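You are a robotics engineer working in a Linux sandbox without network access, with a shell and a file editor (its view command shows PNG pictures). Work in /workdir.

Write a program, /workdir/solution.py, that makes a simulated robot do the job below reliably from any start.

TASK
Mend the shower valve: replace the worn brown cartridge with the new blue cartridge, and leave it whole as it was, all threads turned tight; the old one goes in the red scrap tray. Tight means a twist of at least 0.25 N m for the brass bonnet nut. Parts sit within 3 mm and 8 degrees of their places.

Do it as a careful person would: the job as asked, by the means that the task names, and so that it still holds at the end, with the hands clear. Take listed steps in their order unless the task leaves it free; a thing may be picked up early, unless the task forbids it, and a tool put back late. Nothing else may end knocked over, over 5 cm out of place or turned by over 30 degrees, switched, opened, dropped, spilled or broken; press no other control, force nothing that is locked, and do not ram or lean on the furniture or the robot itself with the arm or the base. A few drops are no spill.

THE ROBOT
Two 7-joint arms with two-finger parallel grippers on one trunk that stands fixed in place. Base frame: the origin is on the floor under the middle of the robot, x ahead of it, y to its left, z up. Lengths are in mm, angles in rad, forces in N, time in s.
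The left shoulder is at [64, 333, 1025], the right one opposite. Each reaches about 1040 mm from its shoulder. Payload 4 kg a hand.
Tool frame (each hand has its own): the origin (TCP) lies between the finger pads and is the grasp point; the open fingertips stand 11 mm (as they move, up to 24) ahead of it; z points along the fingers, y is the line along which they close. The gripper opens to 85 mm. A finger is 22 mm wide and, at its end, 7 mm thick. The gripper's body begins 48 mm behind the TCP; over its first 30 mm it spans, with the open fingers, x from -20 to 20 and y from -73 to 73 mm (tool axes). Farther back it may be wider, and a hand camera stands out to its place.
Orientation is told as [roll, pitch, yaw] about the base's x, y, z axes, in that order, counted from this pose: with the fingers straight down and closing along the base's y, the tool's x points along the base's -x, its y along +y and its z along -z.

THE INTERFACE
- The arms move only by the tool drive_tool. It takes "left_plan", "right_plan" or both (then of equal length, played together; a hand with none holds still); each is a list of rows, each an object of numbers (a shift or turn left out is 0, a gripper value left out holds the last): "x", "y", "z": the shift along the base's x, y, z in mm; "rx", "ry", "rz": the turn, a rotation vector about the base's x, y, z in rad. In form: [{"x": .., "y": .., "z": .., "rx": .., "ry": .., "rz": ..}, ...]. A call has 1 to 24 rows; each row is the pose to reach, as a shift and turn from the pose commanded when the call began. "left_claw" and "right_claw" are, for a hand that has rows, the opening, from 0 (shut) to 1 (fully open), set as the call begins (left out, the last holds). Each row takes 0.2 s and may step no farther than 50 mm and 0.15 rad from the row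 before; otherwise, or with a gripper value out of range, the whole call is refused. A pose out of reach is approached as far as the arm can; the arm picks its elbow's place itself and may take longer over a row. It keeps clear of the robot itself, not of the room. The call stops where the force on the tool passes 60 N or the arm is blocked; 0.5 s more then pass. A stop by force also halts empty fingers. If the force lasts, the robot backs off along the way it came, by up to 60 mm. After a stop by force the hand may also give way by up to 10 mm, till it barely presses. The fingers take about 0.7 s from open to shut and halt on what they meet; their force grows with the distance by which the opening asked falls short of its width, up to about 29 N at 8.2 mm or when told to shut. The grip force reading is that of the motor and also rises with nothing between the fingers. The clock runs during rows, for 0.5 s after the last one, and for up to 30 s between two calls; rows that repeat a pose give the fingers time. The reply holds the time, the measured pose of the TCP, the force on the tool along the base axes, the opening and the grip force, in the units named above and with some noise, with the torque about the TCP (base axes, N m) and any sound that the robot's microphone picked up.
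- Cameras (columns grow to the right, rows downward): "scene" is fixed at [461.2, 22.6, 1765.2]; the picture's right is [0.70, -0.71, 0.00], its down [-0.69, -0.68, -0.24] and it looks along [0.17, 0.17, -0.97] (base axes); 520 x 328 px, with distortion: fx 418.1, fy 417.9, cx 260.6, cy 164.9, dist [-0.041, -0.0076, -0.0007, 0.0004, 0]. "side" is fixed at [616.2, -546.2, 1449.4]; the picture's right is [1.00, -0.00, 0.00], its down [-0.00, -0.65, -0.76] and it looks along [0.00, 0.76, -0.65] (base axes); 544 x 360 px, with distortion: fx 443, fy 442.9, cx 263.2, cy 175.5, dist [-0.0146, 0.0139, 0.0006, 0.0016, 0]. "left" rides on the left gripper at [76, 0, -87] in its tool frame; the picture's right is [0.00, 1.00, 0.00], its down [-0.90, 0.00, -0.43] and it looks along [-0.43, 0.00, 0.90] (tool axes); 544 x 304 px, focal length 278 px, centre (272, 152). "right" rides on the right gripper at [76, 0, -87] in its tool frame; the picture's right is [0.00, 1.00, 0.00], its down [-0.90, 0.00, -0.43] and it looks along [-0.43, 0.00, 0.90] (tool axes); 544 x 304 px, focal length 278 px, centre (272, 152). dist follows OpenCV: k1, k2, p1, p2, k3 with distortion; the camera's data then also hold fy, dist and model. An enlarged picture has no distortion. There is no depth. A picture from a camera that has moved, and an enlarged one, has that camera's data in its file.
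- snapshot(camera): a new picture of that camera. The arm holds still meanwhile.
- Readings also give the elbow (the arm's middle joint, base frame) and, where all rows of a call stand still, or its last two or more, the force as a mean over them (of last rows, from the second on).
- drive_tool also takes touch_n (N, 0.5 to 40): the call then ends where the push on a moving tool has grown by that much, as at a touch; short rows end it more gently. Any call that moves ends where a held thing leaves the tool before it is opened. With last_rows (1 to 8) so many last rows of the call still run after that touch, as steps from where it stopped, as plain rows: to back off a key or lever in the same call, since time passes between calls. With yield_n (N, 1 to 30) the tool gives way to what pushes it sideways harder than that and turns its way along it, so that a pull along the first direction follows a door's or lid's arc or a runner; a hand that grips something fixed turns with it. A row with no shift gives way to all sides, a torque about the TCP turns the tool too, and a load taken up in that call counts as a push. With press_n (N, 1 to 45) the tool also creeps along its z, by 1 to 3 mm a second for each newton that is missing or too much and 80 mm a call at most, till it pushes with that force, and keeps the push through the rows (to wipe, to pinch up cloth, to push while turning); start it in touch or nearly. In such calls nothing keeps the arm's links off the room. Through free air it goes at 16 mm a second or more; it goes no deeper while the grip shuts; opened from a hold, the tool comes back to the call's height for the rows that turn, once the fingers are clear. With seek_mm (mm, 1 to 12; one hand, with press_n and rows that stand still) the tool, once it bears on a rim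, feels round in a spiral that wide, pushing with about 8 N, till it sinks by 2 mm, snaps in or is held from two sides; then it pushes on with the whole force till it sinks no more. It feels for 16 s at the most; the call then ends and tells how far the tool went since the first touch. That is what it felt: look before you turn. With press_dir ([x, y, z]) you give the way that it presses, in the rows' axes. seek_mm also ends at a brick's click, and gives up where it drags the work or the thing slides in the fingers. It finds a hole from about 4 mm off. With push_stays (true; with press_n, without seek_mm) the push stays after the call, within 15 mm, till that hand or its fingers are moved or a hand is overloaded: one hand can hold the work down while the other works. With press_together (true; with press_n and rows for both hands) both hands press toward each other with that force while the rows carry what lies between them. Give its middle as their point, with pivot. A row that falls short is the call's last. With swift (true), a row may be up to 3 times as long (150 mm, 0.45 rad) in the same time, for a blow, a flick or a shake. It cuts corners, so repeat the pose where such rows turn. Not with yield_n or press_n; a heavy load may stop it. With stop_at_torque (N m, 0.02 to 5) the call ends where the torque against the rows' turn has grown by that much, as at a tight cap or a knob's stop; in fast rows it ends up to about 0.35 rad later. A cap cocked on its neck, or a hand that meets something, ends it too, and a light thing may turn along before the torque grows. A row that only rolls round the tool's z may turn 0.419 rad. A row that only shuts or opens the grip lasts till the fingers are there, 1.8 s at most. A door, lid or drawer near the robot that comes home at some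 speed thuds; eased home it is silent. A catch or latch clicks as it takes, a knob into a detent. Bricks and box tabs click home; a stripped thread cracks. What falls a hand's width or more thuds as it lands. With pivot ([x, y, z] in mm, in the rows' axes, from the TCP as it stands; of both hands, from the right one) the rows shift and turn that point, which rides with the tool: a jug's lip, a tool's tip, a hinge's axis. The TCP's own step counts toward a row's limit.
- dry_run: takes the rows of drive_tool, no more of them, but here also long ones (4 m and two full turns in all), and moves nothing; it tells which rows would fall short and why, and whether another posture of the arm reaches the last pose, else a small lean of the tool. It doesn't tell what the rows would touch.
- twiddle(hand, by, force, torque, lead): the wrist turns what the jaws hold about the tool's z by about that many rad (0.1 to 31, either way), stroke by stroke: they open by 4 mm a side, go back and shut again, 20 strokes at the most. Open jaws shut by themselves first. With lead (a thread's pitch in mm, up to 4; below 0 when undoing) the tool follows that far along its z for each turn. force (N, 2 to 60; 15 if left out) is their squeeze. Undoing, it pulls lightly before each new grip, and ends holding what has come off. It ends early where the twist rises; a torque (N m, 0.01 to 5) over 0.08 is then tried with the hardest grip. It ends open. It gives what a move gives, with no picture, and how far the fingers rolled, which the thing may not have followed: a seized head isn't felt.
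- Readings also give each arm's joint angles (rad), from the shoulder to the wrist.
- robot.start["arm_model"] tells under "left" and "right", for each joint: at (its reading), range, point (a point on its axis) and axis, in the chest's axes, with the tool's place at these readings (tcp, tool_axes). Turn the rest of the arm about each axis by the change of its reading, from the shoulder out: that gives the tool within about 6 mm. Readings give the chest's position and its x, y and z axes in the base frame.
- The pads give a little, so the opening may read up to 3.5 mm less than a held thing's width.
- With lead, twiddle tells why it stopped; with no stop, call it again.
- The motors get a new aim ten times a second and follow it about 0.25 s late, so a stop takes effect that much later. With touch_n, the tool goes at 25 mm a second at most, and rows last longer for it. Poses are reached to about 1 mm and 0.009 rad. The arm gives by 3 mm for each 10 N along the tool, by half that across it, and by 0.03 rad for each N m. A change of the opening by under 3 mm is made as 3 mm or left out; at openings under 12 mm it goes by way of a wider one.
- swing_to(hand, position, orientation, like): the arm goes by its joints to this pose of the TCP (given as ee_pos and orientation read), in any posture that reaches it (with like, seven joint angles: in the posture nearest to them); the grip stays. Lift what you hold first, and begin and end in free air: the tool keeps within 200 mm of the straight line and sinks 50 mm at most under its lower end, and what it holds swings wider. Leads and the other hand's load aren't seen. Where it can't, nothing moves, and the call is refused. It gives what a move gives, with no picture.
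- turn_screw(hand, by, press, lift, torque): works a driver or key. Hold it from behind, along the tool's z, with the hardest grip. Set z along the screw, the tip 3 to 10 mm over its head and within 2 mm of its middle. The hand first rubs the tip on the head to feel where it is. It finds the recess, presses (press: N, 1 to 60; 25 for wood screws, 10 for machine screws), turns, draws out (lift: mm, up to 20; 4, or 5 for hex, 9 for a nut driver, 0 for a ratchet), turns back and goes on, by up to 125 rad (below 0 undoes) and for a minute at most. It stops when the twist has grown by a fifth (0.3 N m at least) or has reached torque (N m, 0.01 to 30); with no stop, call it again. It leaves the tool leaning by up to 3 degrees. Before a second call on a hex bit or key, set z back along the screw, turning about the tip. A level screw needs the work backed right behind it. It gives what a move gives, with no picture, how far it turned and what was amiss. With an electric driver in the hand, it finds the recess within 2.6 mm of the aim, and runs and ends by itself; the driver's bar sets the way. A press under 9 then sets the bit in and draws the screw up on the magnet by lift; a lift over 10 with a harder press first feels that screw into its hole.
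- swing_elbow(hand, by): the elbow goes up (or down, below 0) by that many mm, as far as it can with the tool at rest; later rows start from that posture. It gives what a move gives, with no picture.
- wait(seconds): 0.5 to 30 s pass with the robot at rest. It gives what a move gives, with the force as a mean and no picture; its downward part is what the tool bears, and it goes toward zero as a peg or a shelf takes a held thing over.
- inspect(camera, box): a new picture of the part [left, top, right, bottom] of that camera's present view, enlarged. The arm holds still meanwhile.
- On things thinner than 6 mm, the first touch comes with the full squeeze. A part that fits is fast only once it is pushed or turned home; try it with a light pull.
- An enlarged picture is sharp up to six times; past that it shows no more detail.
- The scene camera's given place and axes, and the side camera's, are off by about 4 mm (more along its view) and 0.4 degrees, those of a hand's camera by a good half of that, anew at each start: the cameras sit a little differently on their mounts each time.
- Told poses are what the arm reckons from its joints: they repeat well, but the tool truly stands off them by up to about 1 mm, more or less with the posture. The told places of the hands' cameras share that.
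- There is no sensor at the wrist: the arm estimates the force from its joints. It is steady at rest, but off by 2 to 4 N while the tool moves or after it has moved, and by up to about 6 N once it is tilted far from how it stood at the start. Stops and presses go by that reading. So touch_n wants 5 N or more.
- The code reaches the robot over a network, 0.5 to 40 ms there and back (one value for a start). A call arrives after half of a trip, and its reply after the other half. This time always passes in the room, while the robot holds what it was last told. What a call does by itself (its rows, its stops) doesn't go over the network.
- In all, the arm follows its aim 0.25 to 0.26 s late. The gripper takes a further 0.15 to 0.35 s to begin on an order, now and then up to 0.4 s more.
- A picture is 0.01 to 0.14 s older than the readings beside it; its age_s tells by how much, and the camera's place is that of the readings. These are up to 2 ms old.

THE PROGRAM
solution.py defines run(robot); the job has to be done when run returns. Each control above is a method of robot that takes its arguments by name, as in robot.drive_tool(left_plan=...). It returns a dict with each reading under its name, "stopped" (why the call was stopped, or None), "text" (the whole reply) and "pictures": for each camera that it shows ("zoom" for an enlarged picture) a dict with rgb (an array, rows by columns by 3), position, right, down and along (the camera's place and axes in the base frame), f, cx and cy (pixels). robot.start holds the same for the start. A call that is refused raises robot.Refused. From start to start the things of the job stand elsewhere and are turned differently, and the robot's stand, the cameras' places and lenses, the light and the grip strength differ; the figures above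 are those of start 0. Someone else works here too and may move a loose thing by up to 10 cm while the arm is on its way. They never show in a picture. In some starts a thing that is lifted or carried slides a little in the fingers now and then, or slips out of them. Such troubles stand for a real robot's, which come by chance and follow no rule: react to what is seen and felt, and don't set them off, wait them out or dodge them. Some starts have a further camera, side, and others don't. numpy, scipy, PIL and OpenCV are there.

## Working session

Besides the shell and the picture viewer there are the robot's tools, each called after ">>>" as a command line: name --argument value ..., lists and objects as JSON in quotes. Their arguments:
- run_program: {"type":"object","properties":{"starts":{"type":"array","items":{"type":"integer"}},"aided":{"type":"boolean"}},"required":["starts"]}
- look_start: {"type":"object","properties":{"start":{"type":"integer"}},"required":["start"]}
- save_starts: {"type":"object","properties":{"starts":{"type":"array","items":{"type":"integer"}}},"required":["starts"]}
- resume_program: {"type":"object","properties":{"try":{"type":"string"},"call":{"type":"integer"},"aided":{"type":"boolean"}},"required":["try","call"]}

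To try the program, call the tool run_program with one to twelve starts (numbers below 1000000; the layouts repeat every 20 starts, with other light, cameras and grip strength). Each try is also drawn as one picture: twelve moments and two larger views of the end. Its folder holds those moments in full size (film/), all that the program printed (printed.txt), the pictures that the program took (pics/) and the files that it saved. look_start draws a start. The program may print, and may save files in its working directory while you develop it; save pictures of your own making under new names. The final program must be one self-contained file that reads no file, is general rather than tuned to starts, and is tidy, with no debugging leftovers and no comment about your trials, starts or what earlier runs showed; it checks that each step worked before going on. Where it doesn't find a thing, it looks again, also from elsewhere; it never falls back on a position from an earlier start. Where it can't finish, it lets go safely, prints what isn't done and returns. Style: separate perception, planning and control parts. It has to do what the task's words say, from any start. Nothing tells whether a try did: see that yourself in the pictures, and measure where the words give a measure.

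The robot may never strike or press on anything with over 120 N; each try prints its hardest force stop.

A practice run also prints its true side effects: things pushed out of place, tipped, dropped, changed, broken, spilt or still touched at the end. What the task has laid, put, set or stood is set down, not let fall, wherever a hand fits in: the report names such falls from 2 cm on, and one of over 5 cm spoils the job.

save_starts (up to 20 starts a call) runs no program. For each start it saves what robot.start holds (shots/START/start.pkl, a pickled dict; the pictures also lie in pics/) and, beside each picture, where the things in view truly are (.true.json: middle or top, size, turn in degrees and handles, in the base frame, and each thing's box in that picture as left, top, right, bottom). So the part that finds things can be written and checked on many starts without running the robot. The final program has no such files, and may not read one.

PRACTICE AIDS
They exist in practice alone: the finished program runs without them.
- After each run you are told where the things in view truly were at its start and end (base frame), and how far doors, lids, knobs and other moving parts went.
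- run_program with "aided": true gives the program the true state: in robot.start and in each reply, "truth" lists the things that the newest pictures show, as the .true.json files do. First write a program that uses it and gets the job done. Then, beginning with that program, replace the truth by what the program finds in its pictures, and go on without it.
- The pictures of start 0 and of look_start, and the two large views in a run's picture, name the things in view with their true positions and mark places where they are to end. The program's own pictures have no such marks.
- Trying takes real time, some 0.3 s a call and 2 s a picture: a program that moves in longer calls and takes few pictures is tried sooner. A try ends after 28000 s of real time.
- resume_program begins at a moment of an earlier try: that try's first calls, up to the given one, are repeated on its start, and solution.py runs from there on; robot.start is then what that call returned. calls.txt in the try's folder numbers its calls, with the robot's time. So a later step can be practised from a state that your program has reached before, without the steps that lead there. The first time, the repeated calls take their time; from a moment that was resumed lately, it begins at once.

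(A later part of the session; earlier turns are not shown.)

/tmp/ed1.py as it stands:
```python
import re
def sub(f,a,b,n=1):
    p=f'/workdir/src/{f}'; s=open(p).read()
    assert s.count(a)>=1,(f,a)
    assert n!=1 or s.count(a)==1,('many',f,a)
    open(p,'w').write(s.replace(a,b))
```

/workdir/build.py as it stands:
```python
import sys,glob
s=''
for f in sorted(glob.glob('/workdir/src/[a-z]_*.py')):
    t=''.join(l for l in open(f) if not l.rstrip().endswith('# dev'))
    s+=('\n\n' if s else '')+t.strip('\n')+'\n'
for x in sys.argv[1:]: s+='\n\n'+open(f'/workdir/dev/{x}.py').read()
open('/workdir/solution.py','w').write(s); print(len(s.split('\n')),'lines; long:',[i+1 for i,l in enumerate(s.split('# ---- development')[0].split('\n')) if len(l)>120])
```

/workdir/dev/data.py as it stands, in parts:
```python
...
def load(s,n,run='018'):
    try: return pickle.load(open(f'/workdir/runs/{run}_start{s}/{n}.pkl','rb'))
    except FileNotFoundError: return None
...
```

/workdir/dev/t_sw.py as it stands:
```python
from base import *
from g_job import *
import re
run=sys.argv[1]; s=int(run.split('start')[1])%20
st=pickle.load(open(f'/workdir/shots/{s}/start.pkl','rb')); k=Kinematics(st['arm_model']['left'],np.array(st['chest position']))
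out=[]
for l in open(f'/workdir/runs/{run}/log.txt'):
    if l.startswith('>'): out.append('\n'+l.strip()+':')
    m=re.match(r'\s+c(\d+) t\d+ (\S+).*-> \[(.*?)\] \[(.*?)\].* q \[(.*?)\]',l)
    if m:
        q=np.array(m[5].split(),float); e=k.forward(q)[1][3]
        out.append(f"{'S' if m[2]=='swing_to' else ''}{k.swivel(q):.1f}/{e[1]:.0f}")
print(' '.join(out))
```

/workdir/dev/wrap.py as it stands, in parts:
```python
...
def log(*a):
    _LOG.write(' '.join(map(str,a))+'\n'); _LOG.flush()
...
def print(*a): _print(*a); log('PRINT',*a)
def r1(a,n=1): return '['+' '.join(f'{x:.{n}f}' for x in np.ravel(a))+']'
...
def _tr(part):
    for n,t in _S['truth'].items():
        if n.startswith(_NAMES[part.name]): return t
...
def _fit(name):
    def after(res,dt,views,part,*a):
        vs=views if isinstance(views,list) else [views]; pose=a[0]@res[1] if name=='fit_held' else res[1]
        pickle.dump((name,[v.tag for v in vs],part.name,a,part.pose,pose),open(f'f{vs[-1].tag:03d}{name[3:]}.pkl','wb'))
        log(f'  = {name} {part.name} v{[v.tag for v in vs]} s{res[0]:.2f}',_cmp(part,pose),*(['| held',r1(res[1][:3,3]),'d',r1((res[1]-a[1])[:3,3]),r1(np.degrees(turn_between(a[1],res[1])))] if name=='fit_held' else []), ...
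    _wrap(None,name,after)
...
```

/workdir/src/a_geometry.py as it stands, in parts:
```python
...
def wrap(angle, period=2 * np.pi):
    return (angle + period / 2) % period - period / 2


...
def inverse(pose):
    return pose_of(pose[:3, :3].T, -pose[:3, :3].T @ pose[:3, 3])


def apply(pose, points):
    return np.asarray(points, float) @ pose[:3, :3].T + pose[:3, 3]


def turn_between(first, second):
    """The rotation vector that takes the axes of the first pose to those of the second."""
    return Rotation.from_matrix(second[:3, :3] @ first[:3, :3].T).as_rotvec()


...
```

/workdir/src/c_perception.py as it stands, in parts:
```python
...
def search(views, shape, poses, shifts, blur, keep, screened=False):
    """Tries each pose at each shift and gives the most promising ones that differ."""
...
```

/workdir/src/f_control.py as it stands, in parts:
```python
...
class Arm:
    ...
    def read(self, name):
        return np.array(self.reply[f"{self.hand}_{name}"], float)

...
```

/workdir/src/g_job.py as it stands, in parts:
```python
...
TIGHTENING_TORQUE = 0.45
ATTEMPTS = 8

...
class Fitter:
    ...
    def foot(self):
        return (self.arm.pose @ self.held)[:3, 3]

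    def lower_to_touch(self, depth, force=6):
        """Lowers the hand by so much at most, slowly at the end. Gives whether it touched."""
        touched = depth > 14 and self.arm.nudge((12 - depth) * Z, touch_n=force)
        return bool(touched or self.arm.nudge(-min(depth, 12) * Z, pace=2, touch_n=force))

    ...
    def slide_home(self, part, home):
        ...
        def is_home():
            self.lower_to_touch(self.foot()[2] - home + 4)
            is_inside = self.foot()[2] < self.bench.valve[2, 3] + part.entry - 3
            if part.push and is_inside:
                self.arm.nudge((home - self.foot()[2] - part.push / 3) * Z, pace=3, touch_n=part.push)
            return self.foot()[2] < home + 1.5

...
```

```bash
cd /workdir && for r in "c22[7-9]\|c23[0-9]\|c24[0-5]" "c27[3-9]\|c28[0-4]" "c36[6-9]\|c37[0-9]"; do grep "^      \($r\) " runs/022_start4/log.txt | sed 's/ q \[[^]]*\]//; s/^ *//; s/stopped in row//; s/(left hand)//' | cut -c1-230; echo; done; grep "^      c45[0-9] " runs/022_start4/log.txt | sed 's/ q \[[^]]*\]//; s/^ *//' | cut -c1-200
```

```text
c227 t422 [0.4 -0.4 0.0]x2  -> [493.4 157.8 922.4] [0.01 0.01 -1.58] F [0 0 -1] T -0.08 w 8.7 35.9 
c228 t424 [0.2 -0.6 -2.8]x2 touch_n=8 -> [494.1 157.2 920.1] [0.01 0.01 -1.58] F [-0 0 -0] T -0.03 w 8.7 35.6 
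c229 t424 [-0.5 0.0 -2.5]x2 touch_n=8 -> [493.5 156.1 917.3] [0.01 0.01 -1.58] F [-0 0 -0] T -0.04 w 8.7 35.8 
c230 t425 [0.1 1.1 -1.7]x2 touch_n=8 -> [493.6 157.7 915.9] [0.01 0.01 -1.58] F [-1 -0 -0] T -0.03 w 8.7 35.7 
c231 t426 [0.0 -0.5 -1.8]x2 touch_n=8 -> [493.6 157.7 914.5] [0.01 0.01 -1.58] F [-1 0 0] T -0.07 w 8.7 36.0 
c232 t427 [0.0 -0.5 -1.9]x2 touch_n=8 -> [493.0 156.9 912.0] [0.01 0.01 -1.58] F [-1 0 0] T -0.08 w 8.7 36.1 
c233 t428 [0.6 0.3 -0.4]x2 touch_n=8 -> [494.6 157.2 911.9] [0.01 0.01 -1.58] F [-0 1 -0] T -0.08 w 8.7 35.7 
c234 t430 [0.0 0.0 -27.6]x7 touch_n=6 -> [493.7 157.1 900.8] [0.01 0.01 -1.58] F [-0 1 0] T -0.03 w 8.7 35.6  4 : the force on the tool changed by as much as was asked; the commanded pose now lies on the row's line, as far along a
c235 t433 [0.0 0.0 -37.9]x14 touch_n=40 -> [494.3 157.8 878.4] [0.01 0.01 -1.58] F [-7 3 31] T 0.04 w 8.7 35.7 
c236 t434 [0.0 0.0 2.0]x2  -> [494.3 157.9 878.3] [0.01 0.01 -1.58] F [-6 2 27] T 0.04 w 8.7 36.1 
c237 t451 [0.0 0.0 0.0]x4 press_n=12 press_dir=[0, 0, -1] seek_mm=3 -> [493.9 157.7 878.0] [0.02 0.02 -1.56] F [-6 8 8] T 0.05 w 9.2 36.2 
c238 t452 [0.0 0.0 -5.8]x4 touch_n=6 -> [493.7 157.6 878.0] [0.02 0.02 -1.55] F [-1 0 2] T -0.07 w 9.2 35.8  3 : the force on the tool changed by as much as was asked; the commanded pose now lies on the row's line, as far along as
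c239 t454 [0.0 0.0 -15.1]x6 touch_n=40 -> [494.2 158.1 877.9] [0.02 0.01 -1.55] F [-7 2 32] T -0.08 w 9.2 35.4 
c240 t455 [0.0 0.0 3.0]x2  -> [494.2 158.2 877.9] [0.02 0.01 -1.55] F [-6 1 26] T -0.06 w 9.2 35.6 
c241 t456 [0.2 -0.1 0.0]x2 stop_at_torque=0.2 -> [493.9 158.5 877.8] [0.01 0.01 -1.51] F [0 -0 1] T -0.02 w 9.2 35.6  2 : the torque grew by the amount asked; the commanded pose is now the measured one
c242 t457 [0.0 0.0 -5.6]x4 touch_n=6 -> [493.9 158.5 877.8] [0.01 0.01 -1.51] F [1 -0 1] T 0.03 w 9.2 35.9  3 : the force on the tool changed by as much as was asked; the commanded pose now lies on the row's line, as far along as 
c243 t458 [0.0 0.0 -14.9]x6 touch_n=40 -> [494.3 158.5 877.7] [0.01 0.01 -1.51] F [-7 1 32] T -0.07 w 9.2 35.9 
c244 t460 [0.0 0.0 0.0]x1 claw=0.36 -> [495.0 158.6 877.9] [0.01 0.01 -1.51] F [1 -0 1] T -0.04 w 30.8 0.1 
c245 t462 [-0.4 -0.6 38.0]x5  -> [494.5 157.9 900.9] [0.01 0.01 -1.51] F [-0 -0 -0] T -0.1 w 30.8 0.1 

c273 t503 [1.3 -0.6 -0.7]x1 claw=0.75 -> [494.3 159.2 885.5] [0.00 -0.00 3.14] F [0 1 0] T -0.1 w 63.9 0.0 
c274 t506 [-0.3 0.5 -34.5]x6 touch_n=10 claw=0.75 -> [493.3 159.9 851.3] [-0.00 0.00 3.14] F [-0 0 0] T 0.04 w 63.9 0.0 
c275 t542 twiddle by=8 lead=1.5 force=30 torque=0.45 -> [494.4 159.7 849.7] [0.01 0.00 1.42] F [-1 1 0] T -0.09 w 60.7 0.0  fingers rolled: 7.994
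c276 t546 [-0.4 -0.0 1.3]x15 touch_n=10 claw=0.75 -> [493.4 159.6 850.9] [0.00 -0.00 3.14] F [-1 0 0] T -0.03 w 63.9 0.0 
c277 t582 twiddle by=8 lead=1.5 force=30 torque=0.45 -> [494.8 160.2 849.3] [0.01 0.00 1.42] F [0 0 0] T -0.11 w 61.6 0.0  fingers rolled: 7.994
c278 t586 [-0.8 -0.5 1.7]x15 touch_n=10 claw=0.75 -> [493.8 159.2 850.9] [0.00 0.00 3.13] F [0 1 1] T 0.03 w 64.9 0.1 
c279 t623 twiddle by=8 lead=1.5 force=30 torque=0.45 -> [494.5 159.7 850.0] [-0.00 -0.01 1.41] F [0 0 -1] T -0.17 w 63.2 0.1  fingers rolled: 7.994
c280 t626 [-0.5 -0.0 1.0]x15 touch_n=10 claw=0.75 -> [493.6 159.8 850.3] [0.00 -0.00 3.14] F [1 -1 1] T 0.02 w 63.2 0.0 
c281 t644 twiddle by=8 lead=1.5 force=30 torque=0.45 -> [494.7 159.5 850.9] [-0.00 0.00 1.45] F [-0 0 0] T -0.08 w 62.1 0.0 the twist at the wrist rose to the torque asked for fingers rolled: 1.536
c282 t645 [0.0 0.0 0.0]x1 claw=0.75 -> [494.7 159.5 851.0] [-0.00 0.00 1.45] F [-1 0 0] T -0.07 w 64.9 0.0 
c283 t647 [0.0 0.0 40.0]x5  -> [494.5 159.2 890.8] [-0.00 0.01 1.46] F [-1 0 -0] T -0.09 w 64.9 0.0 
c284 t648 [-0.7 -1.0 17.7]x3 claw=1 -> [493.7 158.0 908.9] [-0.00 0.01 1.57] F [0 1 -0] T -0.14 w 84.9 0.1 

c366 t777 [-0.1 -0.2 -0.3]x2 touch_n=8 -> [493.6 159.9 908.8] [0.00 0.03 3.13] F [0 0 -0] T 0.06 w 32.0 35.6 
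c367 t779 [0.0 0.0 -18.6]x5 touch_n=6 -> [494.4 159.3 891.0] [0.01 0.03 3.13] F [2 -1 2] T 0.04 w 32.0 36.0 
c368 t780 [0.0 0.0 -12.0]x7 touch_n=6 -> [494.5 159.4 887.1] [0.01 0.02 3.14] F [1 -1 -2] T 0.07 w 32.0 35.6  5 : the force on the tool changed by as much as was asked; the commanded pose now lies on the row's line, as far along a
c369 t781 [0.0 0.0 2.0]x2  -> [494.4 159.5 890.8] [0.01 0.03 3.14] F [2 -1 -3] T -0.07 w 32.0 35.9 
c370 t790 [0.0 0.0 0.0]x4 press_n=12 press_dir=[0, 0, -1] seek_mm=3 -> [494.6 159.5 885.1] [0.01 0.00 -3.12] F [-0 1 -0] T -0.13 w 32.0 36.0  4 : it sank and bears again, or is held from two sides; the commanded pose is now the me
c371 t792 [0.0 0.0 -6.9]x5 touch_n=6 -> [495.0 159.2 885.1] [0.01 0.00 -3.12] F [-0 1 -0] T -0.14 w 32.0 35.7  3 : the force on the tool changed by as much as was asked; the commanded pose now lies on the row's line, as far along 
c372 t792 [0.0 0.0 3.0]x2  -> [495.3 159.3 887.4] [0.01 0.00 -3.12] F [-2 2 -2] T -0.18 w 32.0 36.1 
c373 t794 [-0.0 0.0 0.0]x2 stop_at_torque=0.2 -> [495.1 159.4 887.8] [0.00 0.00 -3.06] F [-3 2 -2] T -0.25 w 32.0 36.1 
c374 t795 [0.0 0.0 -9.6]x6 touch_n=6 -> [495.1 159.4 887.5] [0.00 0.00 -3.06] F [-1 1 -2] T -0.17 w 32.0 35.3  3 : the force on the tool changed by as much as was asked; the commanded pose now lies on the row's line, as far along 
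c375 t796 [0.0 0.0 3.0]x2  -> [495.0 159.2 889.1] [0.00 0.00 -3.06] F [-2 2 -8] T -0.36 w 32.0 35.6 
c376 t797 [0.0 -0.0 0.0]x3 stop_at_torque=0.2 -> [495.0 159.1 891.1] [0.01 0.00 3.10] F [-2 0 -2] T 0.01 w 32.0 36.1  3 : the torque grew by the amount asked; the commanded pose is now the measured one
c377 t798 [0.0 0.0 -12.0]x7 touch_n=6 -> [494.9 159.2 885.2] [0.01 0.00 3.10] F [-1 -0 1] T 0.13 w 32.0 34.8  6 : the force on the tool changed by as much as was asked; the commanded pose now lies on the row's line, as far along a
c378 t799 [0.0 0.0 3.0]x2  -> [494.8 159.1 888.1] [0.01 0.00 3.10] F [-1 -0 -2] T -0.02 w 32.0 35.8 
c379 t800 [-0.1 0.0 0.0]x3 stop_at_torque=0.2 -> [494.5 159.1 888.3] [0.00 0.00 -3.05] F [-2 -0 0] T -0.13 w 32.0 36.0  3 : the torque grew by the amount asked; the commanded pose is now the measured one

c450 t902 swing_to  -> [425.9 -17.6 832.0] [-0.00 0.00 1.57] F [-1 1 2] T -0.16 w 84.9 0.1 
c451 t907 [8.2 107.3 288.5]x18 claw=1 -> [433.5 89.9 1121.0] [0.00 0.45 -3.14] F [-0 0 -2] T -0.09 w 84.9 0.1 
c453 t910 [20.6 169.8 19.5]x11 claw=1 -> [454.9 259.6 1140.9] [0.00 0.20 3.14] F [-1 1 -0] T -0.07 w 84.9 0.1 
c455 t914 [-0.4 -276.8 -336.1]x15 claw=0.64 -> [454.0 -17.2 804.1] [-0.01 0.00 2.64] F [-1 0 1] T -0.11 w 54.1 0.0 
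c457 t915 [0.0 0.0 0.0]x1 claw=0.8 -> [454.1 -17.0 804.2] [-0.01 0.00 2.64] F [-1 0 1] T -0.1 w 68.1 0.1 
c458 t918 [-0.2 -0.4 45.0]x10 touch_n=20 -> [453.8 -17.4 849.5] [-0.01 0.00 2.64] F [0 1 -0] T -0.14 w 68.1 0.0 
c459 t920 [-19.7 107.1 271.0]x10 claw=1 -> [434.3 89.8 1120.3] [0.00 0.45 -3.14] F [-1 2 -1] T -0.27 w 84.9 0.1 
```

```bash
cd /workdir && grep "^      c\(44[2-9]\|450\) " runs/022_start4/log.txt | sed 's/^ *//' | cut -c1-200; echo; grep -A3 -m1 "^> lift.*handle" runs/022_start4/log.txt | cut -c1-170;  echo; awk '/^> insert.*handle/{f=1} f' runs/022_start1/log.txt | grep -v '^      c' | grep 'home\|fit_near\|PRINT\|grip' | cut -c1-150 | tail -12; sed -n '440,456p' runs/022_start4/calls.txt | cut -c1-150; cd dev; python3 - <<'E'
import pickle
for n in range(87,94):
    d=pickle.load(open(f'/workdir/runs/022_start4/v{n:03d}.pkl','rb')); t=[x for x in d['truth'] if x['name'].startswith('lever')][0]; print(n,t['centre'],t['yaw'],t['tilt'])
E
```

```text
c442 t890 [0.0 0.0 0.0]x1 claw=0.64 -> [455.8 -17.4 767.0] [0.00 0.03 3.05] F [-0 1 2] T -0.03 w 54.1 0.1 q [1.2 1.0 0.8 1.6 -0.8 0.9 -0.0] 
c443 t892 [-1.0 0.1 38.1]x5  -> [455.0 -17.0 805.5] [0.00 0.03 3.05] F [-1 1 -1] T -0.18 w 54.1 0.0 q [1.2 0.9 0.8 1.6 -0.7 1.0 -0.1] 
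c444 t893 [0.0 0.0 0.0]x1 claw=0.8 -> [455.0 -17.0 805.5] [0.00 0.03 3.05] F [-1 1 -1] T -0.18 w 68.1 0.0 q [1.2 0.9 0.8 1.6 -0.7 1.0 -0.1] 
c445 t896 [-1.2 0.1 45.0]x10 touch_n=20 -> [453.9 -17.2 850.7] [0.00 0.03 3.05] F [0 2 2] T -0.21 w 68.1 0.0 q [1.2 0.8 0.9 1.6 -0.7 1.1 -0.1] 
c446 t897 [-26.7 0.6 -18.1]x2 claw=1 -> [427.0 -16.5 832.2] [0.00 -0.00 3.14] F [-0 2 1] T -0.1 w 84.9 0.1 q [1.3 0.8 0.9 1.6 -0.7 1.0 -0.2] 
c448 t901 [-1.5 -1.3 0.4]x14 claw=1 -> [425.7 -17.5 832.2] [-0.00 -0.00 1.57] F [-1 1 2] T -0.01 w 84.9 0.1 q [1.1 0.7 0.5 1.6 -0.4 0.9 1.1] 
c450 t902 swing_to  -> [425.9 -17.6 832.0] [-0.00 0.00 1.57] F [-1 1 2] T -0.16 w 84.9 0.1 q [1.2 0.8 0.8 1.6 -0.7 1.0 1.4] 

> lift c39 t77 handle
      c40 t80 [0.0 0.0 37.7]x9  -> [492.8 159.2 921.0] [-0.00 0.00 3.14] F [-0 -0 -2] T -0.13 w 32.0 36.0 q [1.1 0.7 1.2 1.7 -0.7 1.3 0.3] 
  = fit_held handle v[14] s0.78 [493.9 160.3 897.1] yaw 178.6 tilt 0.4 | err [-0.2 1.0 2.1] yaw -1 T.tilt 2 | held [1.4 0.1 23.7] d [1.4 0.1 -2.7] [0.2 0.0 1.3] 0.6s
  = placing ('[455 -15 740]', -180, 0)

PRINT With the handle: it does not go onto the valve.
  = fit_near handle v[110, 111] s0.75 [491.0 308.3 739.6] yaw -118.9 tilt 0.4 | err [-0.1 -1.1 -0.4] yaw 0 T.tilt 0 0.7s
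  = grip w32 z[0.26 0.00 -0.97] y[0.00 1.00 0.00] at[-4 0 31] cost0.2 0.1s
  = home False 2.0 [-1 1 1]
  = home False 1.8 [-1 1 1]
  = home False 1.8 [-0 -0 1]
PRINT With the handle: it does not go onto the valve.
  = fit_near handle v[121, 122] s0.78 [500.9 297.6 739.9] yaw -149.6 tilt 0.1 | err [-0.1 -1.0 -0.0] yaw 0 T.tilt 0 0.7s
  = grip w32 z[-0.26 0.00 -0.97] y[0.00 1.00 0.00] at[4 0 31] cost0.2 0.1s
  = home True 0.2 [2 0 3]
  = fit_near handle v[130, 131] s0.71 [544.6 109.1 857.0] yaw -179.0 tilt 1.2 | err [-0.7 -1.5 -0.6] yaw 0 T.tilt 2 1.0s
PRINT The valve is mended.
440 886.9 s inspect
441 889.1 s drive_tool
442 890.4 s drive_tool
443 892.0 s drive_tool
444 893.1 s drive_tool
445 895.7 s drive_tool
446 897.1 s drive_tool
447 897.2 s inspect
448 900.6 s drive_tool
449 900.6 s inspect
450 902.2 s swing_to
451 907.1 s drive_tool
452 907.2 s snapshot
453 909.9 s drive_tool
454 910.0 s snapshot
455 913.7 s drive_tool
456 913.8 s inspect
87 [426.0, -18.0, 768.0] -88.0 0
88 [426.0, -18.0, 755.0] -88.0 0
89 [426.0, -18.0, 755.0] -88.0 0
90 [426.0, -18.0, 755.0] -88.0 0
91 [426.0, -18.0, 755.0] -88.0 0
92 [439.0, -88.0, 759.0] 85.0 111
93 [438.0, -86.0, 752.0] 1.0 90
```

```bash
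cd /workdir && awk '/no longer where/{f=1} f' runs/022_start4/log.txt | grep -v '^      c' | cut -c1-170 | sed -n 3,16p; cat dev/data.py | head -30
```

```text
    tray True [573 -42] [93, 94]
> find c462 t923 handle
  = leads [459 -87 755] [414 -84 755] [450 -6 755] [498 -63 755]
  = fit_lying handle v[95, 96] s0.57 [465.4 -69.5 755.8] yaw 180.0 tilt 89.2 | err [-1.4 1.5 0.8] yaw -91 T.tilt 90 2.5s
  = fit_near handle v[97, 98] s0.55 [465.6 -69.6 755.6] yaw 179.7 tilt 88.8 | err [-1.2 1.5 -0.1] yaw -91 T.tilt 90 0.7s
  = grip None 0.0s
  = detour None 1.3s
PRINT With the handle: the hand finds no way to it.
> recover c473 t943 handle
  = fit_near handle v[99, 100] s0.56 [465.4 -69.7 755.8] yaw -179.7 tilt 89.7 | err [-1.3 1.1 0.2] yaw -91 T.tilt 90 0.7s
    tray True [576 -42] [101, 102]
  = grip None 0.0s
  = detour None 1.4s
PRINT With the handle: the hand finds no way to it.
import pickle,glob,numpy as np,cv2
from scipy.spatial.transform import Rotation as Rot
from scipy.optimize import least_squares
R0=np.diag([-1.,1.,-1.])
def load(s,n,run='018'):
    try: return pickle.load(open(f'/workdir/runs/{run}_start{s}/{n}.pkl','rb'))
    except FileNotFoundError: return None
def cam(p,d=np.zeros(6)):
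    A=np.array([p['right'],p['down'],p['along']]).T
    return A@Rot.from_rotvec(d[3:]).as_matrix(), np.array(p['position'])+A@d[:3]
def proj(p,X,d=np.zeros(6)):
    A,c=cam(p,d); Q=(np.asarray(X,float)-c)@A
    return np.stack([p['cx']+p['f']*Q[...,0]/Q[...,2],p['cy']+p['f']*Q[...,1]/Q[...,2]],-1)
def tr(p,name):
    for t in p['truth']:
        if t['name'].startswith(name): return t
def dots(p,near):
    L=np.log(cv2.GaussianBlur(p['rgb'].astype(np.float32),(0,0),.8)+8); out=[]
    for m in (L[...,0]-L[...,1],L[...,2]-L[...,0]):
        u,v=np.round(proj(p,near)).astype(int); r=int(p['f']*13/np.linalg.norm(np.array(p['position'])-near))
        k=np.zeros(m.shape,np.uint8); cv2.circle(k,(int(u),int(v)),r,1,-1); vals=m[k>0]; th=(np.median(vals)+np.percentile(vals,98))/2
        n,lab,st,c=cv2.connectedComponentsWithStats(((m>th)&(k>0)).astype(np.uint8)); i=1+np.argmax(st[1:,4]); out.append(c[i])
    return np.array(out)
```

```bash
cd /workdir && cat > /tmp/e.py <<'E'
exec(open('/tmp/ed1.py').read())
sub('g_job.py',"return self.foot()[2] < home + 1.5","return self.foot()[2] < home + 4")
sub('g_job.py',"self.lower_to_touch(self.foot()[2] - home + 4)","self.lower_to_touch(self.foot()[2] - home + 5)")
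sub('g_job.py',"ATTEMPTS = 8","ATTEMPTS = 5")
sub('../dev/wrap.py',"r1(np.degrees(turn_between(a[1],res[1])))] if name","r1(np.degrees(turn_between(a[1],res[1]))),*(['Td',r1(apply(inverse(a[0]),_tr(part)['centre'])-apply(a[1],part.shape.middle))] if _tr(part) else [])] if name")
E
python3 /tmp/e.py && python3 build.py wrap
```

```text
1625 lines; long: [536, 682, 929]
```

>>> run_program --starts '[0,3,6,7,13,15]' --aided true

```text
start 0: the program ran to its end; ended at 976 s after 526 calls; force stops 0; side effects: none; picture: runs/023_start0/film.png
truly, at the start (base frame, mm): new blue cartridge middle [757.0, 282.0, 783.0], turned -133.0 degrees; chrome sleeve middle [645.0, 160.0, 833.0], turned -90.0 degrees; round trim plate middle [645.0, 160.0, 824.0], turned -90.0 degrees; lever handle middle [615.0, 160.0, 872.0], turned -90.0 degrees; shower scrap top [584.0, -41.0, 744.0], turned -97.0 degrees; red scrap tray middle [584.0, -41.0, 754.0], turned -97.0 degrees
truly, at the end (base frame, mm): new blue cartridge middle [643.0, 160.0, 837.0], turned -92.0 degrees; chrome sleeve middle [645.0, 160.0, 833.0], turned -90.0 degrees; round trim plate middle [645.0, 160.0, 824.0], turned -90.0 degrees; lever handle middle [616.0, 161.0, 872.0], turned -92.0 degrees; worn brown cartridge middle [582.0, -40.0, 787.0], turned -121.0 degrees; shower scrap top [584.0, -41.0, 744.0], turned -97.0 degrees; red scrap tray middle [584.0, -41.0, 754.0], turned -97.0 degrees; valve leaflet middle [973.0, 99.0, 873.0], turned -75.0 degrees
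Stopped: the handle could not be brought to its place. Not done: fit the handle.

start 3: the program ran to its end; ended at 729 s after 342 calls; force stops 0; side effects: none; picture: runs/023_start3/film.png
truly, at the start (base frame, mm): new blue cartridge middle [640.0, 257.0, 783.0], turned 35.0 degrees; chrome sleeve middle [545.0, 110.0, 833.0], turned -90.0 degrees; round trim plate middle [545.0, 110.0, 824.0], turned -90.0 degrees; lever handle middle [515.0, 110.0, 872.0], turned -90.0 degrees; shower scrap top [586.0, -139.0, 744.0], turned -100.0 degrees; red scrap tray middle [586.0, -139.0, 754.0], turned -100.0 degrees; yellow patch cord middle [435.0, -361.0, 743.0]
truly, at the end (base frame, mm): new blue cartridge middle [543.0, 110.0, 837.0], turned -90.0 degrees; chrome sleeve middle [646.0, 152.0, 767.0], turned 60.0 degrees; round trim plate middle [452.0, -70.0, 750.0], turned -120.0 degrees; lever handle middle [479.0, 287.0, 755.0], turned -60.0 degrees; brass bonnet nut middle [545.0, 110.0, 832.0], turned -9.0 degrees; worn brown cartridge middle [587.0, -142.0, 787.0], turned -120.0 degrees; shower scrap top [586.0, -139.0, 744.0], turned -100.0 degrees; yellow plug middle [411.0, -483.0, 746.0], turned -180.0 degrees; yellow patch cord middle [435.0, -361.0, 743.0]; yellow plug middle [459.0, -483.0, 746.0], turned 180.0 degrees
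With the sleeve: the part slipped out of the fingers.
With the sleeve: the hand finds no way to it.
With the sleeve: the hand finds no way to it.
With the sleeve: the hand finds no way to it.
With the sleeve: the hand finds no way to it.
Stopped: the sleeve could not be brought to its place. Not done: fit the sleeve; fit the trim plate; fit the handle.

start 6: the program ran to its end; ended at 745 s after 332 calls; force stops 0; side effects: none; picture: runs/023_start6/film.png
truly, at the start (base frame, mm): new blue cartridge middle [504.0, 342.0, 783.0], turned -63.0 degrees; chrome sleeve middle [445.0, 210.0, 833.0], turned -90.0 degrees; round trim plate middle [445.0, 210.0, 824.0], turned -90.0 degrees; lever handle middle [415.0, 210.0, 872.0], turned -90.0 degrees; shower scrap top [467.0, -33.0, 744.0], turned -72.0 degrees; red scrap tray middle [467.0, -33.0, 754.0], turned -72.0 degrees; yellow patch cord middle [335.0, -261.0, 743.0]; red patch cord middle [430.0, -261.0, 743.0]
truly, at the end (base frame, mm): new blue cartridge middle [443.0, 210.0, 837.0], turned -90.0 degrees; chrome sleeve middle [571.0, 74.0, 763.0], turned -120.0 degrees; round trim plate middle [406.0, -207.0, 754.0], turned -150.0 degrees; lever handle middle [379.0, 386.0, 755.0], turned -29.0 degrees; brass bonnet nut middle [445.0, 210.0, 832.0], turned -8.0 degrees; worn brown cartridge middle [466.0, -33.0, 787.0], turned -91.0 degrees; shower scrap top [467.0, -33.0, 744.0], turned -72.0 degrees; yellow plug middle [311.0, -383.0, 746.0], turned -180.0 degrees; yellow plug middle [359.0, -383.0, 746.0], turned 180.0 degrees; red plug middle [406.0, -383.0, 746.0], turned 180.0 degrees; red plug middle [454.0, -384.0, 746.0], turned -180.0 degrees; yellow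 patch cord middle [335.0, -261.0, 743.0]
With the sleeve: the hand did not get through (stopped in row 13 (left hand): the arm was blocked (upper arm on something outside); the commanded pose is now the measured one).
With the sleeve: the hand did not get through (stopped in row 10 (left hand): the arm was blocked (upper arm on something outside); the commanded pose is now the measured one).
With the sleeve: the hand did not get through (stopped in row 10 (left hand): the arm was blocked (upper arm on something outside); the commanded pose is now the measured one).
With the sleeve: the hand did not get through (stopped in row 10 (left hand): the arm was blocked (upper arm on something outside); the commanded pose is now the measured one).
With the sleeve: the hand did not get through (stopped in row 10 (left hand): the arm was blocked (upper arm on something outside); the commanded pose is now the measured one).
Stopped: the sleeve could not be brought to its place. Not done: fit the sleeve; fit the trim plate; fit the handle.

start 7: the program ran to its end; ended at 865 s after 472 calls; force stops 0; side effects: none; picture: runs/023_start7/film.png
truly, at the start (base frame, mm): new blue cartridge middle [707.0, 416.0, 783.0], turned -127.0 degrees; chrome sleeve middle [645.0, 210.0, 833.0], turned -90.0 degrees; round trim plate middle [645.0, 210.0, 824.0], turned -90.0 degrees; lever handle middle [615.0, 210.0, 872.0], turned -90.0 degrees; shower scrap top [664.0, -19.0, 744.0], turned -121.0 degrees
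truly, at the end (base frame, mm): new blue cartridge middle [643.0, 210.0, 837.0], turned -90.0 degrees; chrome sleeve middle [645.0, 209.0, 833.0], turned -90.0 degrees; round trim plate middle [646.0, 210.0, 824.0], turned -90.0 degrees; lever handle middle [616.0, 210.0, 872.0], turned -90.0 degrees; worn brown cartridge middle [667.0, -18.0, 787.0], turned -91.0 degrees; shower scrap top [664.0, -19.0, 744.0], turned -121.0 degrees; red scrap tray middle [664.0, -19.0, 754.0], turned -121.0 degrees; valve leaflet middle [953.0, 89.0, 873.0], turned -70.0 degrees
Stopped: the handle could not be brought to its place. Not done: fit the handle.

start 13: the program ran to its end; ended at 822 s after 410 calls; force stops 0; side effects: none; picture: runs/023_start13/film.png
truly, at the start (base frame, mm): new blue cartridge middle [591.0, 295.0, 783.0], turned -83.0 degrees; chrome sleeve middle [545.0, 110.0, 833.0], turned -90.0 degrees; round trim plate middle [545.0, 110.0, 824.0], turned -90.0 degrees; lever handle middle [515.0, 110.0, 872.0], turned -90.0 degrees; shower scrap top [632.0, -112.0, 744.0], turned -106.0 degrees; red scrap tray middle [632.0, -112.0, 754.0], turned -106.0 degrees
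truly, at the end (base frame, mm): new blue cartridge middle [544.0, 110.0, 837.0], turned -91.0 degrees; chrome sleeve middle [545.0, 109.0, 833.0], turned -91.0 degrees; round trim plate middle [545.0, 108.0, 824.0], turned -90.0 degrees; lever handle middle [488.0, 242.0, 755.0], turned 78.0 degrees; worn brown cartridge middle [638.0, -114.0, 787.0], turned -119.0 degrees; shower scrap top [632.0, -112.0, 744.0], turned -106.0 degrees; yellow plug middle [411.0, -483.0, 746.0], turned -180.0 degrees; yellow patch cord middle [435.0, -361.0, 743.0]; yellow plug middle [459.0, -483.0, 746.0], turned 180.0 degrees
With the bonnet nut: it is no longer where it was.
With the handle: the part slipped out of the fingers.
With the handle: the hand finds no way to it.
With the handle: the hand finds no way to it.
With the handle: the hand finds no way to it.
With the handle: the hand finds no way to it.
Stopped: the handle could not be brought to its place. Not done: fit the handle.

start 15: the program ran to its end; ended at 1049 s after 553 calls; force stops 0; side effects: none; picture: runs/023_start15/film.png
truly, at the start (base frame, mm): new blue cartridge middle [754.0, 286.0, 783.0], turned 67.0 degrees; chrome sleeve middle [645.0, 110.0, 833.0], turned -90.0 degrees; round trim plate middle [645.0, 110.0, 824.0], turned -90.0 degrees; lever handle middle [615.0, 110.0, 872.0], turned -90.0 degrees; shower scrap top [730.0, -72.0, 744.0], turned -116.0 degrees
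truly, at the end (base frame, mm): new blue cartridge middle [644.0, 110.0, 837.0], turned -89.0 degrees; chrome sleeve middle [645.0, 110.0, 833.0], turned -90.0 degrees; round trim plate middle [645.0, 110.0, 824.0], turned -90.0 degrees; lever handle middle [616.0, 109.0, 872.0], turned -89.0 degrees; worn brown cartridge middle [719.0, -66.0, 787.0], turned 150.0 degrees; shower scrap top [730.0, -72.0, 744.0], turned -116.0 degrees; red scrap tray middle [730.0, -72.0, 754.0], turned -116.0 degrees; valve leaflet middle [925.0, 137.0, 873.0], turned -87.0 degrees
With the old cartridge: it did not come to rest where it should.
Stopped: the handle could not be brought to its place. Not done: fit the handle.
```

```bash
cd /workdir; for s in 0 7 15; do awk '/^> insert.*handle/{f=1} f' runs/023_start$s/log.txt | grep 'home\|fit_near' | cut -c1-130 | head -6; done; echo; python3 - <<'E'
import re,glob,numpy as np
for f in sorted(glob.glob('/workdir/runs/023_*/log.txt')):
    for l in open(f):
        m=re.search(r'fit_held (.*?) v\[(\d+)\] s(\S+).*err \[(.*?)\].*T.tilt (\d+).* d \[(.*?)\] \[(.*?)\] Td \[(.*?)\]',l)
        if m:
            d=np.array(m[6].split(),float); Td=np.array(m[8].split(),float)
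            if np.abs(d).max()>3.5 or np.abs(Td).max()>3.5 or int(m[5])>3: print(f[17:26],m[1],m[2],m[3],'err',m[4],'d',m[6],'rot',m[7],'Td',m[8],'tilt',m[5])
E
```

```text
  = home True 3.0 [1 -0 2]
  = fit_near handle v[99, 100] s0.80 [644.6 160.1 858.3] yaw 179.6 tilt 0.6 | err [-0.6 0.4 0.1] yaw -0 T.tilt 1 1.1s
  = home True 2.6 [1 1 4]
  = fit_near handle v[106, 107] s0.73 [644.9 159.7 858.5] yaw 177.5 tilt 2.0 | err [-0.5 -0.1 0.6] yaw -0 T.tilt 2 1.1s
  = home True 2.7 [1 -0 3]
  = fit_near handle v[113, 114] s0.76 [645.1 159.6 858.2] yaw 177.8 tilt 1.9 | err [-0.3 -0.1 0.4] yaw -0 T.tilt 2 1.1s
  = home True 2.5 [-1 3 4]
  = fit_near handle v[85, 86] s0.80 [645.4 210.4 858.5] yaw -179.3 tilt 2.0 | err [-0.1 0.3 0.6] yaw -0 T.tilt 2 1.0s
  = home True 2.3 [-2 1 2]
  = fit_near handle v[92, 93] s0.76 [645.6 211.0 857.8] yaw -179.8 tilt 2.1 | err [0.1 0.8 -0.2] yaw 0 T.tilt 2 0.9s
  = home True 2.3 [-2 2 3]
  = fit_near handle v[99, 100] s0.77 [645.3 210.7 858.4] yaw -179.6 tilt 2.0 | err [-0.1 0.7 0.5] yaw 0 T.tilt 2 1.0s
  = home True 2.8 [-2 1 3]
  = fit_near handle v[108, 109] s0.70 [646.1 111.3 858.6] yaw -179.0 tilt 1.7 | err [0.7 1.7 0.8] yaw -0 T.tilt 2 1.1s
  = home True 2.6 [-2 2 0]
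  = fit_near handle v[115, 116] s0.65 [646.1 111.4 858.2] yaw -178.9 tilt 2.3 | err [0.6 1.0 0.2] yaw 0 T.tilt 2 1.2s
  = home True 2.7 [-1 1 1]
  = fit_near handle v[122, 123] s0.68 [646.0 111.4 858.4] yaw -179.1 tilt 1.9 | err [0.5 0.9 0.5] yaw -0 T.tilt 2 1.2s

_start0/l sleeve 28 0.72 err -0.9 -0.2 0.1 d -0.1 -0.1 12.6 rot 0.1 0.2 -0.0 Td 0.7 -0.3 12.7 tilt 0
_start13/ handle 15 0.73 err 0.8 0.3 -1.4 d 0.9 -0.0 1.2 rot 0.1 6.8 -1.1 Td -1.5 0.4 3.4 tilt 6
_start13/ old cartridge 42 0.62 err 3.3 0.5 6.9 d -1.1 -0.3 -7.7 rot 0.3 -7.3 1.0 Td -0.8 0.5 -0.3 tilt 0
_start13/ old cartridge 43 0.68 err 2.3 -1.4 -0.8 d 0.1 0.2 8.7 rot -0.5 3.2 0.7 Td -4.3 -0.2 6.2 tilt 7
_start13/ trim plate 83 0.59 err 0.0 0.9 -3.8 d -0.5 -0.7 8.1 rot -0.3 -2.7 -0.0 Td -0.0 0.2 4.3 tilt 0
_start15/ handle 15 0.71 err -0.7 1.0 -0.6 d -1.1 -0.5 2.4 rot 0.5 4.5 1.2 Td -1.4 -0.0 4.1 tilt 5
_start15/ old cartridge 42 0.60 err -0.5 1.5 -3.8 d -2.6 -0.2 4.1 rot -0.1 0.6 0.2 Td -1.6 1.3 0.4 tilt 0
_start15/ old cartridge 43 0.61 err 2.3 1.6 -6.9 d 2.6 -0.0 4.0 rot 0.0 0.6 0.1 Td 1.8 1.5 -3.3 tilt 0
_start15/ old cartridge 44 0.63 err -0.3 1.7 -2.6 d -2.2 0.5 -4.9 rot -0.4 -0.7 -0.1 Td 0.0 1.5 -7.1 tilt 1
_start15/ bonnet nut 86 0.74 err 0.9 1.7 0.7 d -0.0 -0.0 5.3 rot 0.2 -0.0 -0.0 Td -0.9 1.7 6.0 tilt 0
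_start15/ sleeve 93 0.64 err 0.0 1.6 0.2 d -0.3 -0.1 5.0 rot 0.1 0.3 -0.0 Td 0.4 1.3 5.2 tilt 0
_start3/l handle 15 0.71 err 0.4 0.2 0.2 d -0.0 0.1 1.0 rot -0.2 3.7 -0.4 Td -1.4 0.2 3.2 tilt 6
_start7/l trim plate 22 0.86 err -0.7 0.7 -0.7 d 0.1 -0.1 6.8 rot 0.2 -0.1 0.0 Td 0.8 0.7 6.1 tilt 0
_start7/l bonnet nut 61 0.82 err 0.3 1.2 0.4 d 0.7 0.0 4.9 rot 0.1 1.0 -0.0 Td -0.4 0.9 5.3 tilt 1
_start7/l handle 84 0.84 err 0.2 1.3 0.5 d 0.8 -0.0 0.2 rot 0.0 3.2 -1.1 Td -0.3 1.8 2.4 tilt 4
```

```bash
cd /workdir && grep 'placing\|^> move\|PRINT' runs/023_start6/log.txt | cut -c1-80 | head -24 | paste - - ; awk '/^> move.*sleeve/{n++} n==2' runs/023_start6/log.txt | head -22 | sed 's/^ *//' | cut -c1-170; cd dev; python3 t_sw.py 023_start6 | tail -22 | head -8 | cut -c1-200
```

```text
> move c31 t67 handle	  = placing ('[393 413 740]', -120, 0)
> move c54 t107 trim plate	  = placing ('[406 -206 740]', 120, 0)
> move c77 t146 sleeve	  = placing ('[571 76 740]', 150, 0)
> move c99 t185 bonnet nut	  = placing ('[358 61 740]', 150, 0)
> move c181 t355 old cartridge	  = placing ('[467 -32 744]', -180, 0)
> move c204 t391 new cartridge	  = placing ('[445 211 794]', 179, 0)
> move c245 t472 bonnet nut	  = placing ('[445 211 818]', 179, 0)
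> move c285 t660 sleeve	PRINT With the sleeve: the hand did not get through (stopped in row 13 (left han
PRINT With the sleeve: the hand did not get through (stopped in row 10 (left han	PRINT With the sleeve: the hand did not get through (stopped in row 10 (left han
PRINT With the sleeve: the hand did not get through (stopped in row 10 (left han	PRINT With the sleeve: the hand did not get through (stopped in row 10 (left han
PRINT Stopped: the sleeve could not be brought to its place. Not done: fit the s	
> move c285 t660 sleeve
c286 t664 [-61.6 -72.3 211.9]x11 claw=1 -> [385.0 140.4 1120.5] [0.01 0.45 -3.14] F [1 1 -3] T 0.01 w 85.2 0.1 q [1.9 -0.3 0.9 1.8 0.6 1.2 -1.2] 
c288 t668 [20.2 170.1 19.9]x13 claw=1 -> [402.7 299.6 1143.9] [-0.04 0.21 3.12] F [0 -1 -2] T 0.09 w 85.2 0.1 q [1.8 -0.5 1.1 1.7 0.6 1.6 -0.7] stopped in row 13 (left ha
PRINT With the sleeve: the hand did not get through (stopped in row 13 (left hand): the arm was blocked (upper arm on something outside); the commanded pose is now the me
> recover c288 t668 sleeve
c289 t668 [0.0 0.0 0.0]x1 claw=1 -> [402.7 299.3 1143.9] [-0.04 0.21 3.12] F [0 -1 -1] T 0.08 w 85.2 0.1 q [1.8 -0.5 1.1 1.7 0.6 1.6 -0.7] 
c290 t671 [-9.3 -1.6 44.0]x10 touch_n=20 -> [393.0 297.9 1187.5] [-0.04 0.21 3.12] F [1 2 -3] T -0.06 w 85.2 0.0 q [1.8 -0.5 1.0 1.5 0.6 1.7 -0.7] 
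c291 t674 [179.9 -224.6 -348.7]x14 claw=1 -> [573.6 73.7 838.7] [-0.00 -0.01 2.62] F [-0 1 -2] T 0.18 w 85.2 0.0 q [3.1 -1.1 2.0 1.3 1.0 1.3 -0.6] 
c293 t675 swing_to  -> [573.5 73.9 839.1] [-0.00 -0.00 2.62] F [1 1 -2] T 0.17 w 85.2 0.1 q [3.1 -1.1 2.0 1.3 1.0 1.3 -0.6] 
c294 t678 [-1.1 1.9 -0.3]x14 claw=1 -> [572.8 75.6 838.4] [0.00 -0.00 -2.10] F [1 0 -2] T -0.03 w 85.2 0.0 q [3.1 -1.1 2.0 1.3 1.0 1.3 -2.1] 
c296 t679 swing_to  -> [572.8 75.5 838.4] [0.00 -0.00 -2.10] F [1 0 -3] T -0.02 w 85.2 0.2 q [3.1 -1.1 2.0 1.3 1.0 1.3 -2.1] 
= fit_near sleeve v[66, 67] s0.74 [571.2 75.5 739.9] yaw 149.7 tilt 0.1 | err [0.1 1.5 -0.1] yaw -0 T.tilt 0 0.5s
c297 t682 [-187.6 65.0 282.0]x11 claw=1 -> [384.4 140.3 1120.4] [0.00 0.45 -3.14] F [1 2 -2] T -0.17 w 85.2 0.0 q [2.5 -0.5 1.0 1.8 0.9 1.5 -1.5] 
c299 t686 [20.8 170.2 20.0]x13 claw=1 -> [393.4 224.8 1137.5] [-0.04 0.30 3.10] F [0 4 -1] T -0.12 w 85.2 0.1 q [2.3 -0.7 0.9 1.7 0.8 1.7 -1.2] stopped in row 10 (left ha
PRINT With the sleeve: the hand did not get through (stopped in row 10 (left hand): the arm was blocked (upper arm on something outside); the commanded pose is now the me
> recover c299 t686 sleeve
c300 t687 [0.0 0.0 0.0]x1 claw=1 -> [393.4 224.8 1137.6] [-0.04 0.30 3.10] F [0 3 -1] T -0.11 w 85.2 0.0 q [2.3 -0.7 0.9 1.7 0.8 1.7 -1.2] 
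c301 t689 [-13.4 -1.1 42.9]x10 touch_n=20 -> [379.7 223.6 1180.3] [-0.04 0.30 3.10] F [2 2 -3] T -0.01 w 85.2 0.0 q [2.2 -0.6 0.9 1.6 0.8 1.8 -1.1] 
c302 t692 [193.6 -149.1 -341.3]x13 claw=1 -> [573.1 74.2 838.8] [0.00 0.00 -3.14] F [0 -0 -2] T 0.04 w 85.2 0.0 q [3.0 -1.2 1.8 1.3 1.1 1.4 -1.1] 
c304 t693 swing_to  -> [573.1 74.3 839.2] [0.00 0.00 -3.14] F [0 0 -2] T 0.03 w 85.2 0.0 q [3.0 -1.2 1.8 1.3 1.1 1.4 -1.1] 
c305 t697 [-1.7 -1.4 -0.2]x14 claw=1 -> [571.1 72.5 838.7] [-0.00 0.00 1.57] F [0 2 -2] T 0.07 w 85.2 0.1 q [3.0 -1.3 1.7 1.3 1.3 1.5 0.4] 
c307 t697 swing_to  -> [571.2 72.7 838.8] [-0.00 0.00 1.57] F [1 2 -2] T 0.09 w 85.2 0.0 q [3.0 -1.3 1.7 1.3 1.3 1.5 0.4] 
> lift c167 t334 bonnet nut: 1.5/-15 
> carry c169 t337 bonnet nut: 1.2/-65 
> set_down c171 t342 bonnet nut: 1.2/-65 1.2/-63 1.2/-63 1.2/-63 1.2/-48 1.2/-48 S0.6/60 0.6/89 
> move c181 t355 old cartridge: 0.7/205 0.2/285 S0.5/199 0.8/89 0.7/89 0.8/89 
> lift c190 t371 old cartridge: 0.7/118 
> carry c192 t374 old cartridge: 0.9/-12 
> set_down c194 t378 old cartridge: 0.9/-12 0.9/-12 0.9/-12 0.9/-12 0.9/-12 0.9/-12 0.6/48 
> move c204 t391 new cartridge: 1.0/125 0.4/243 S0.5/199 
```

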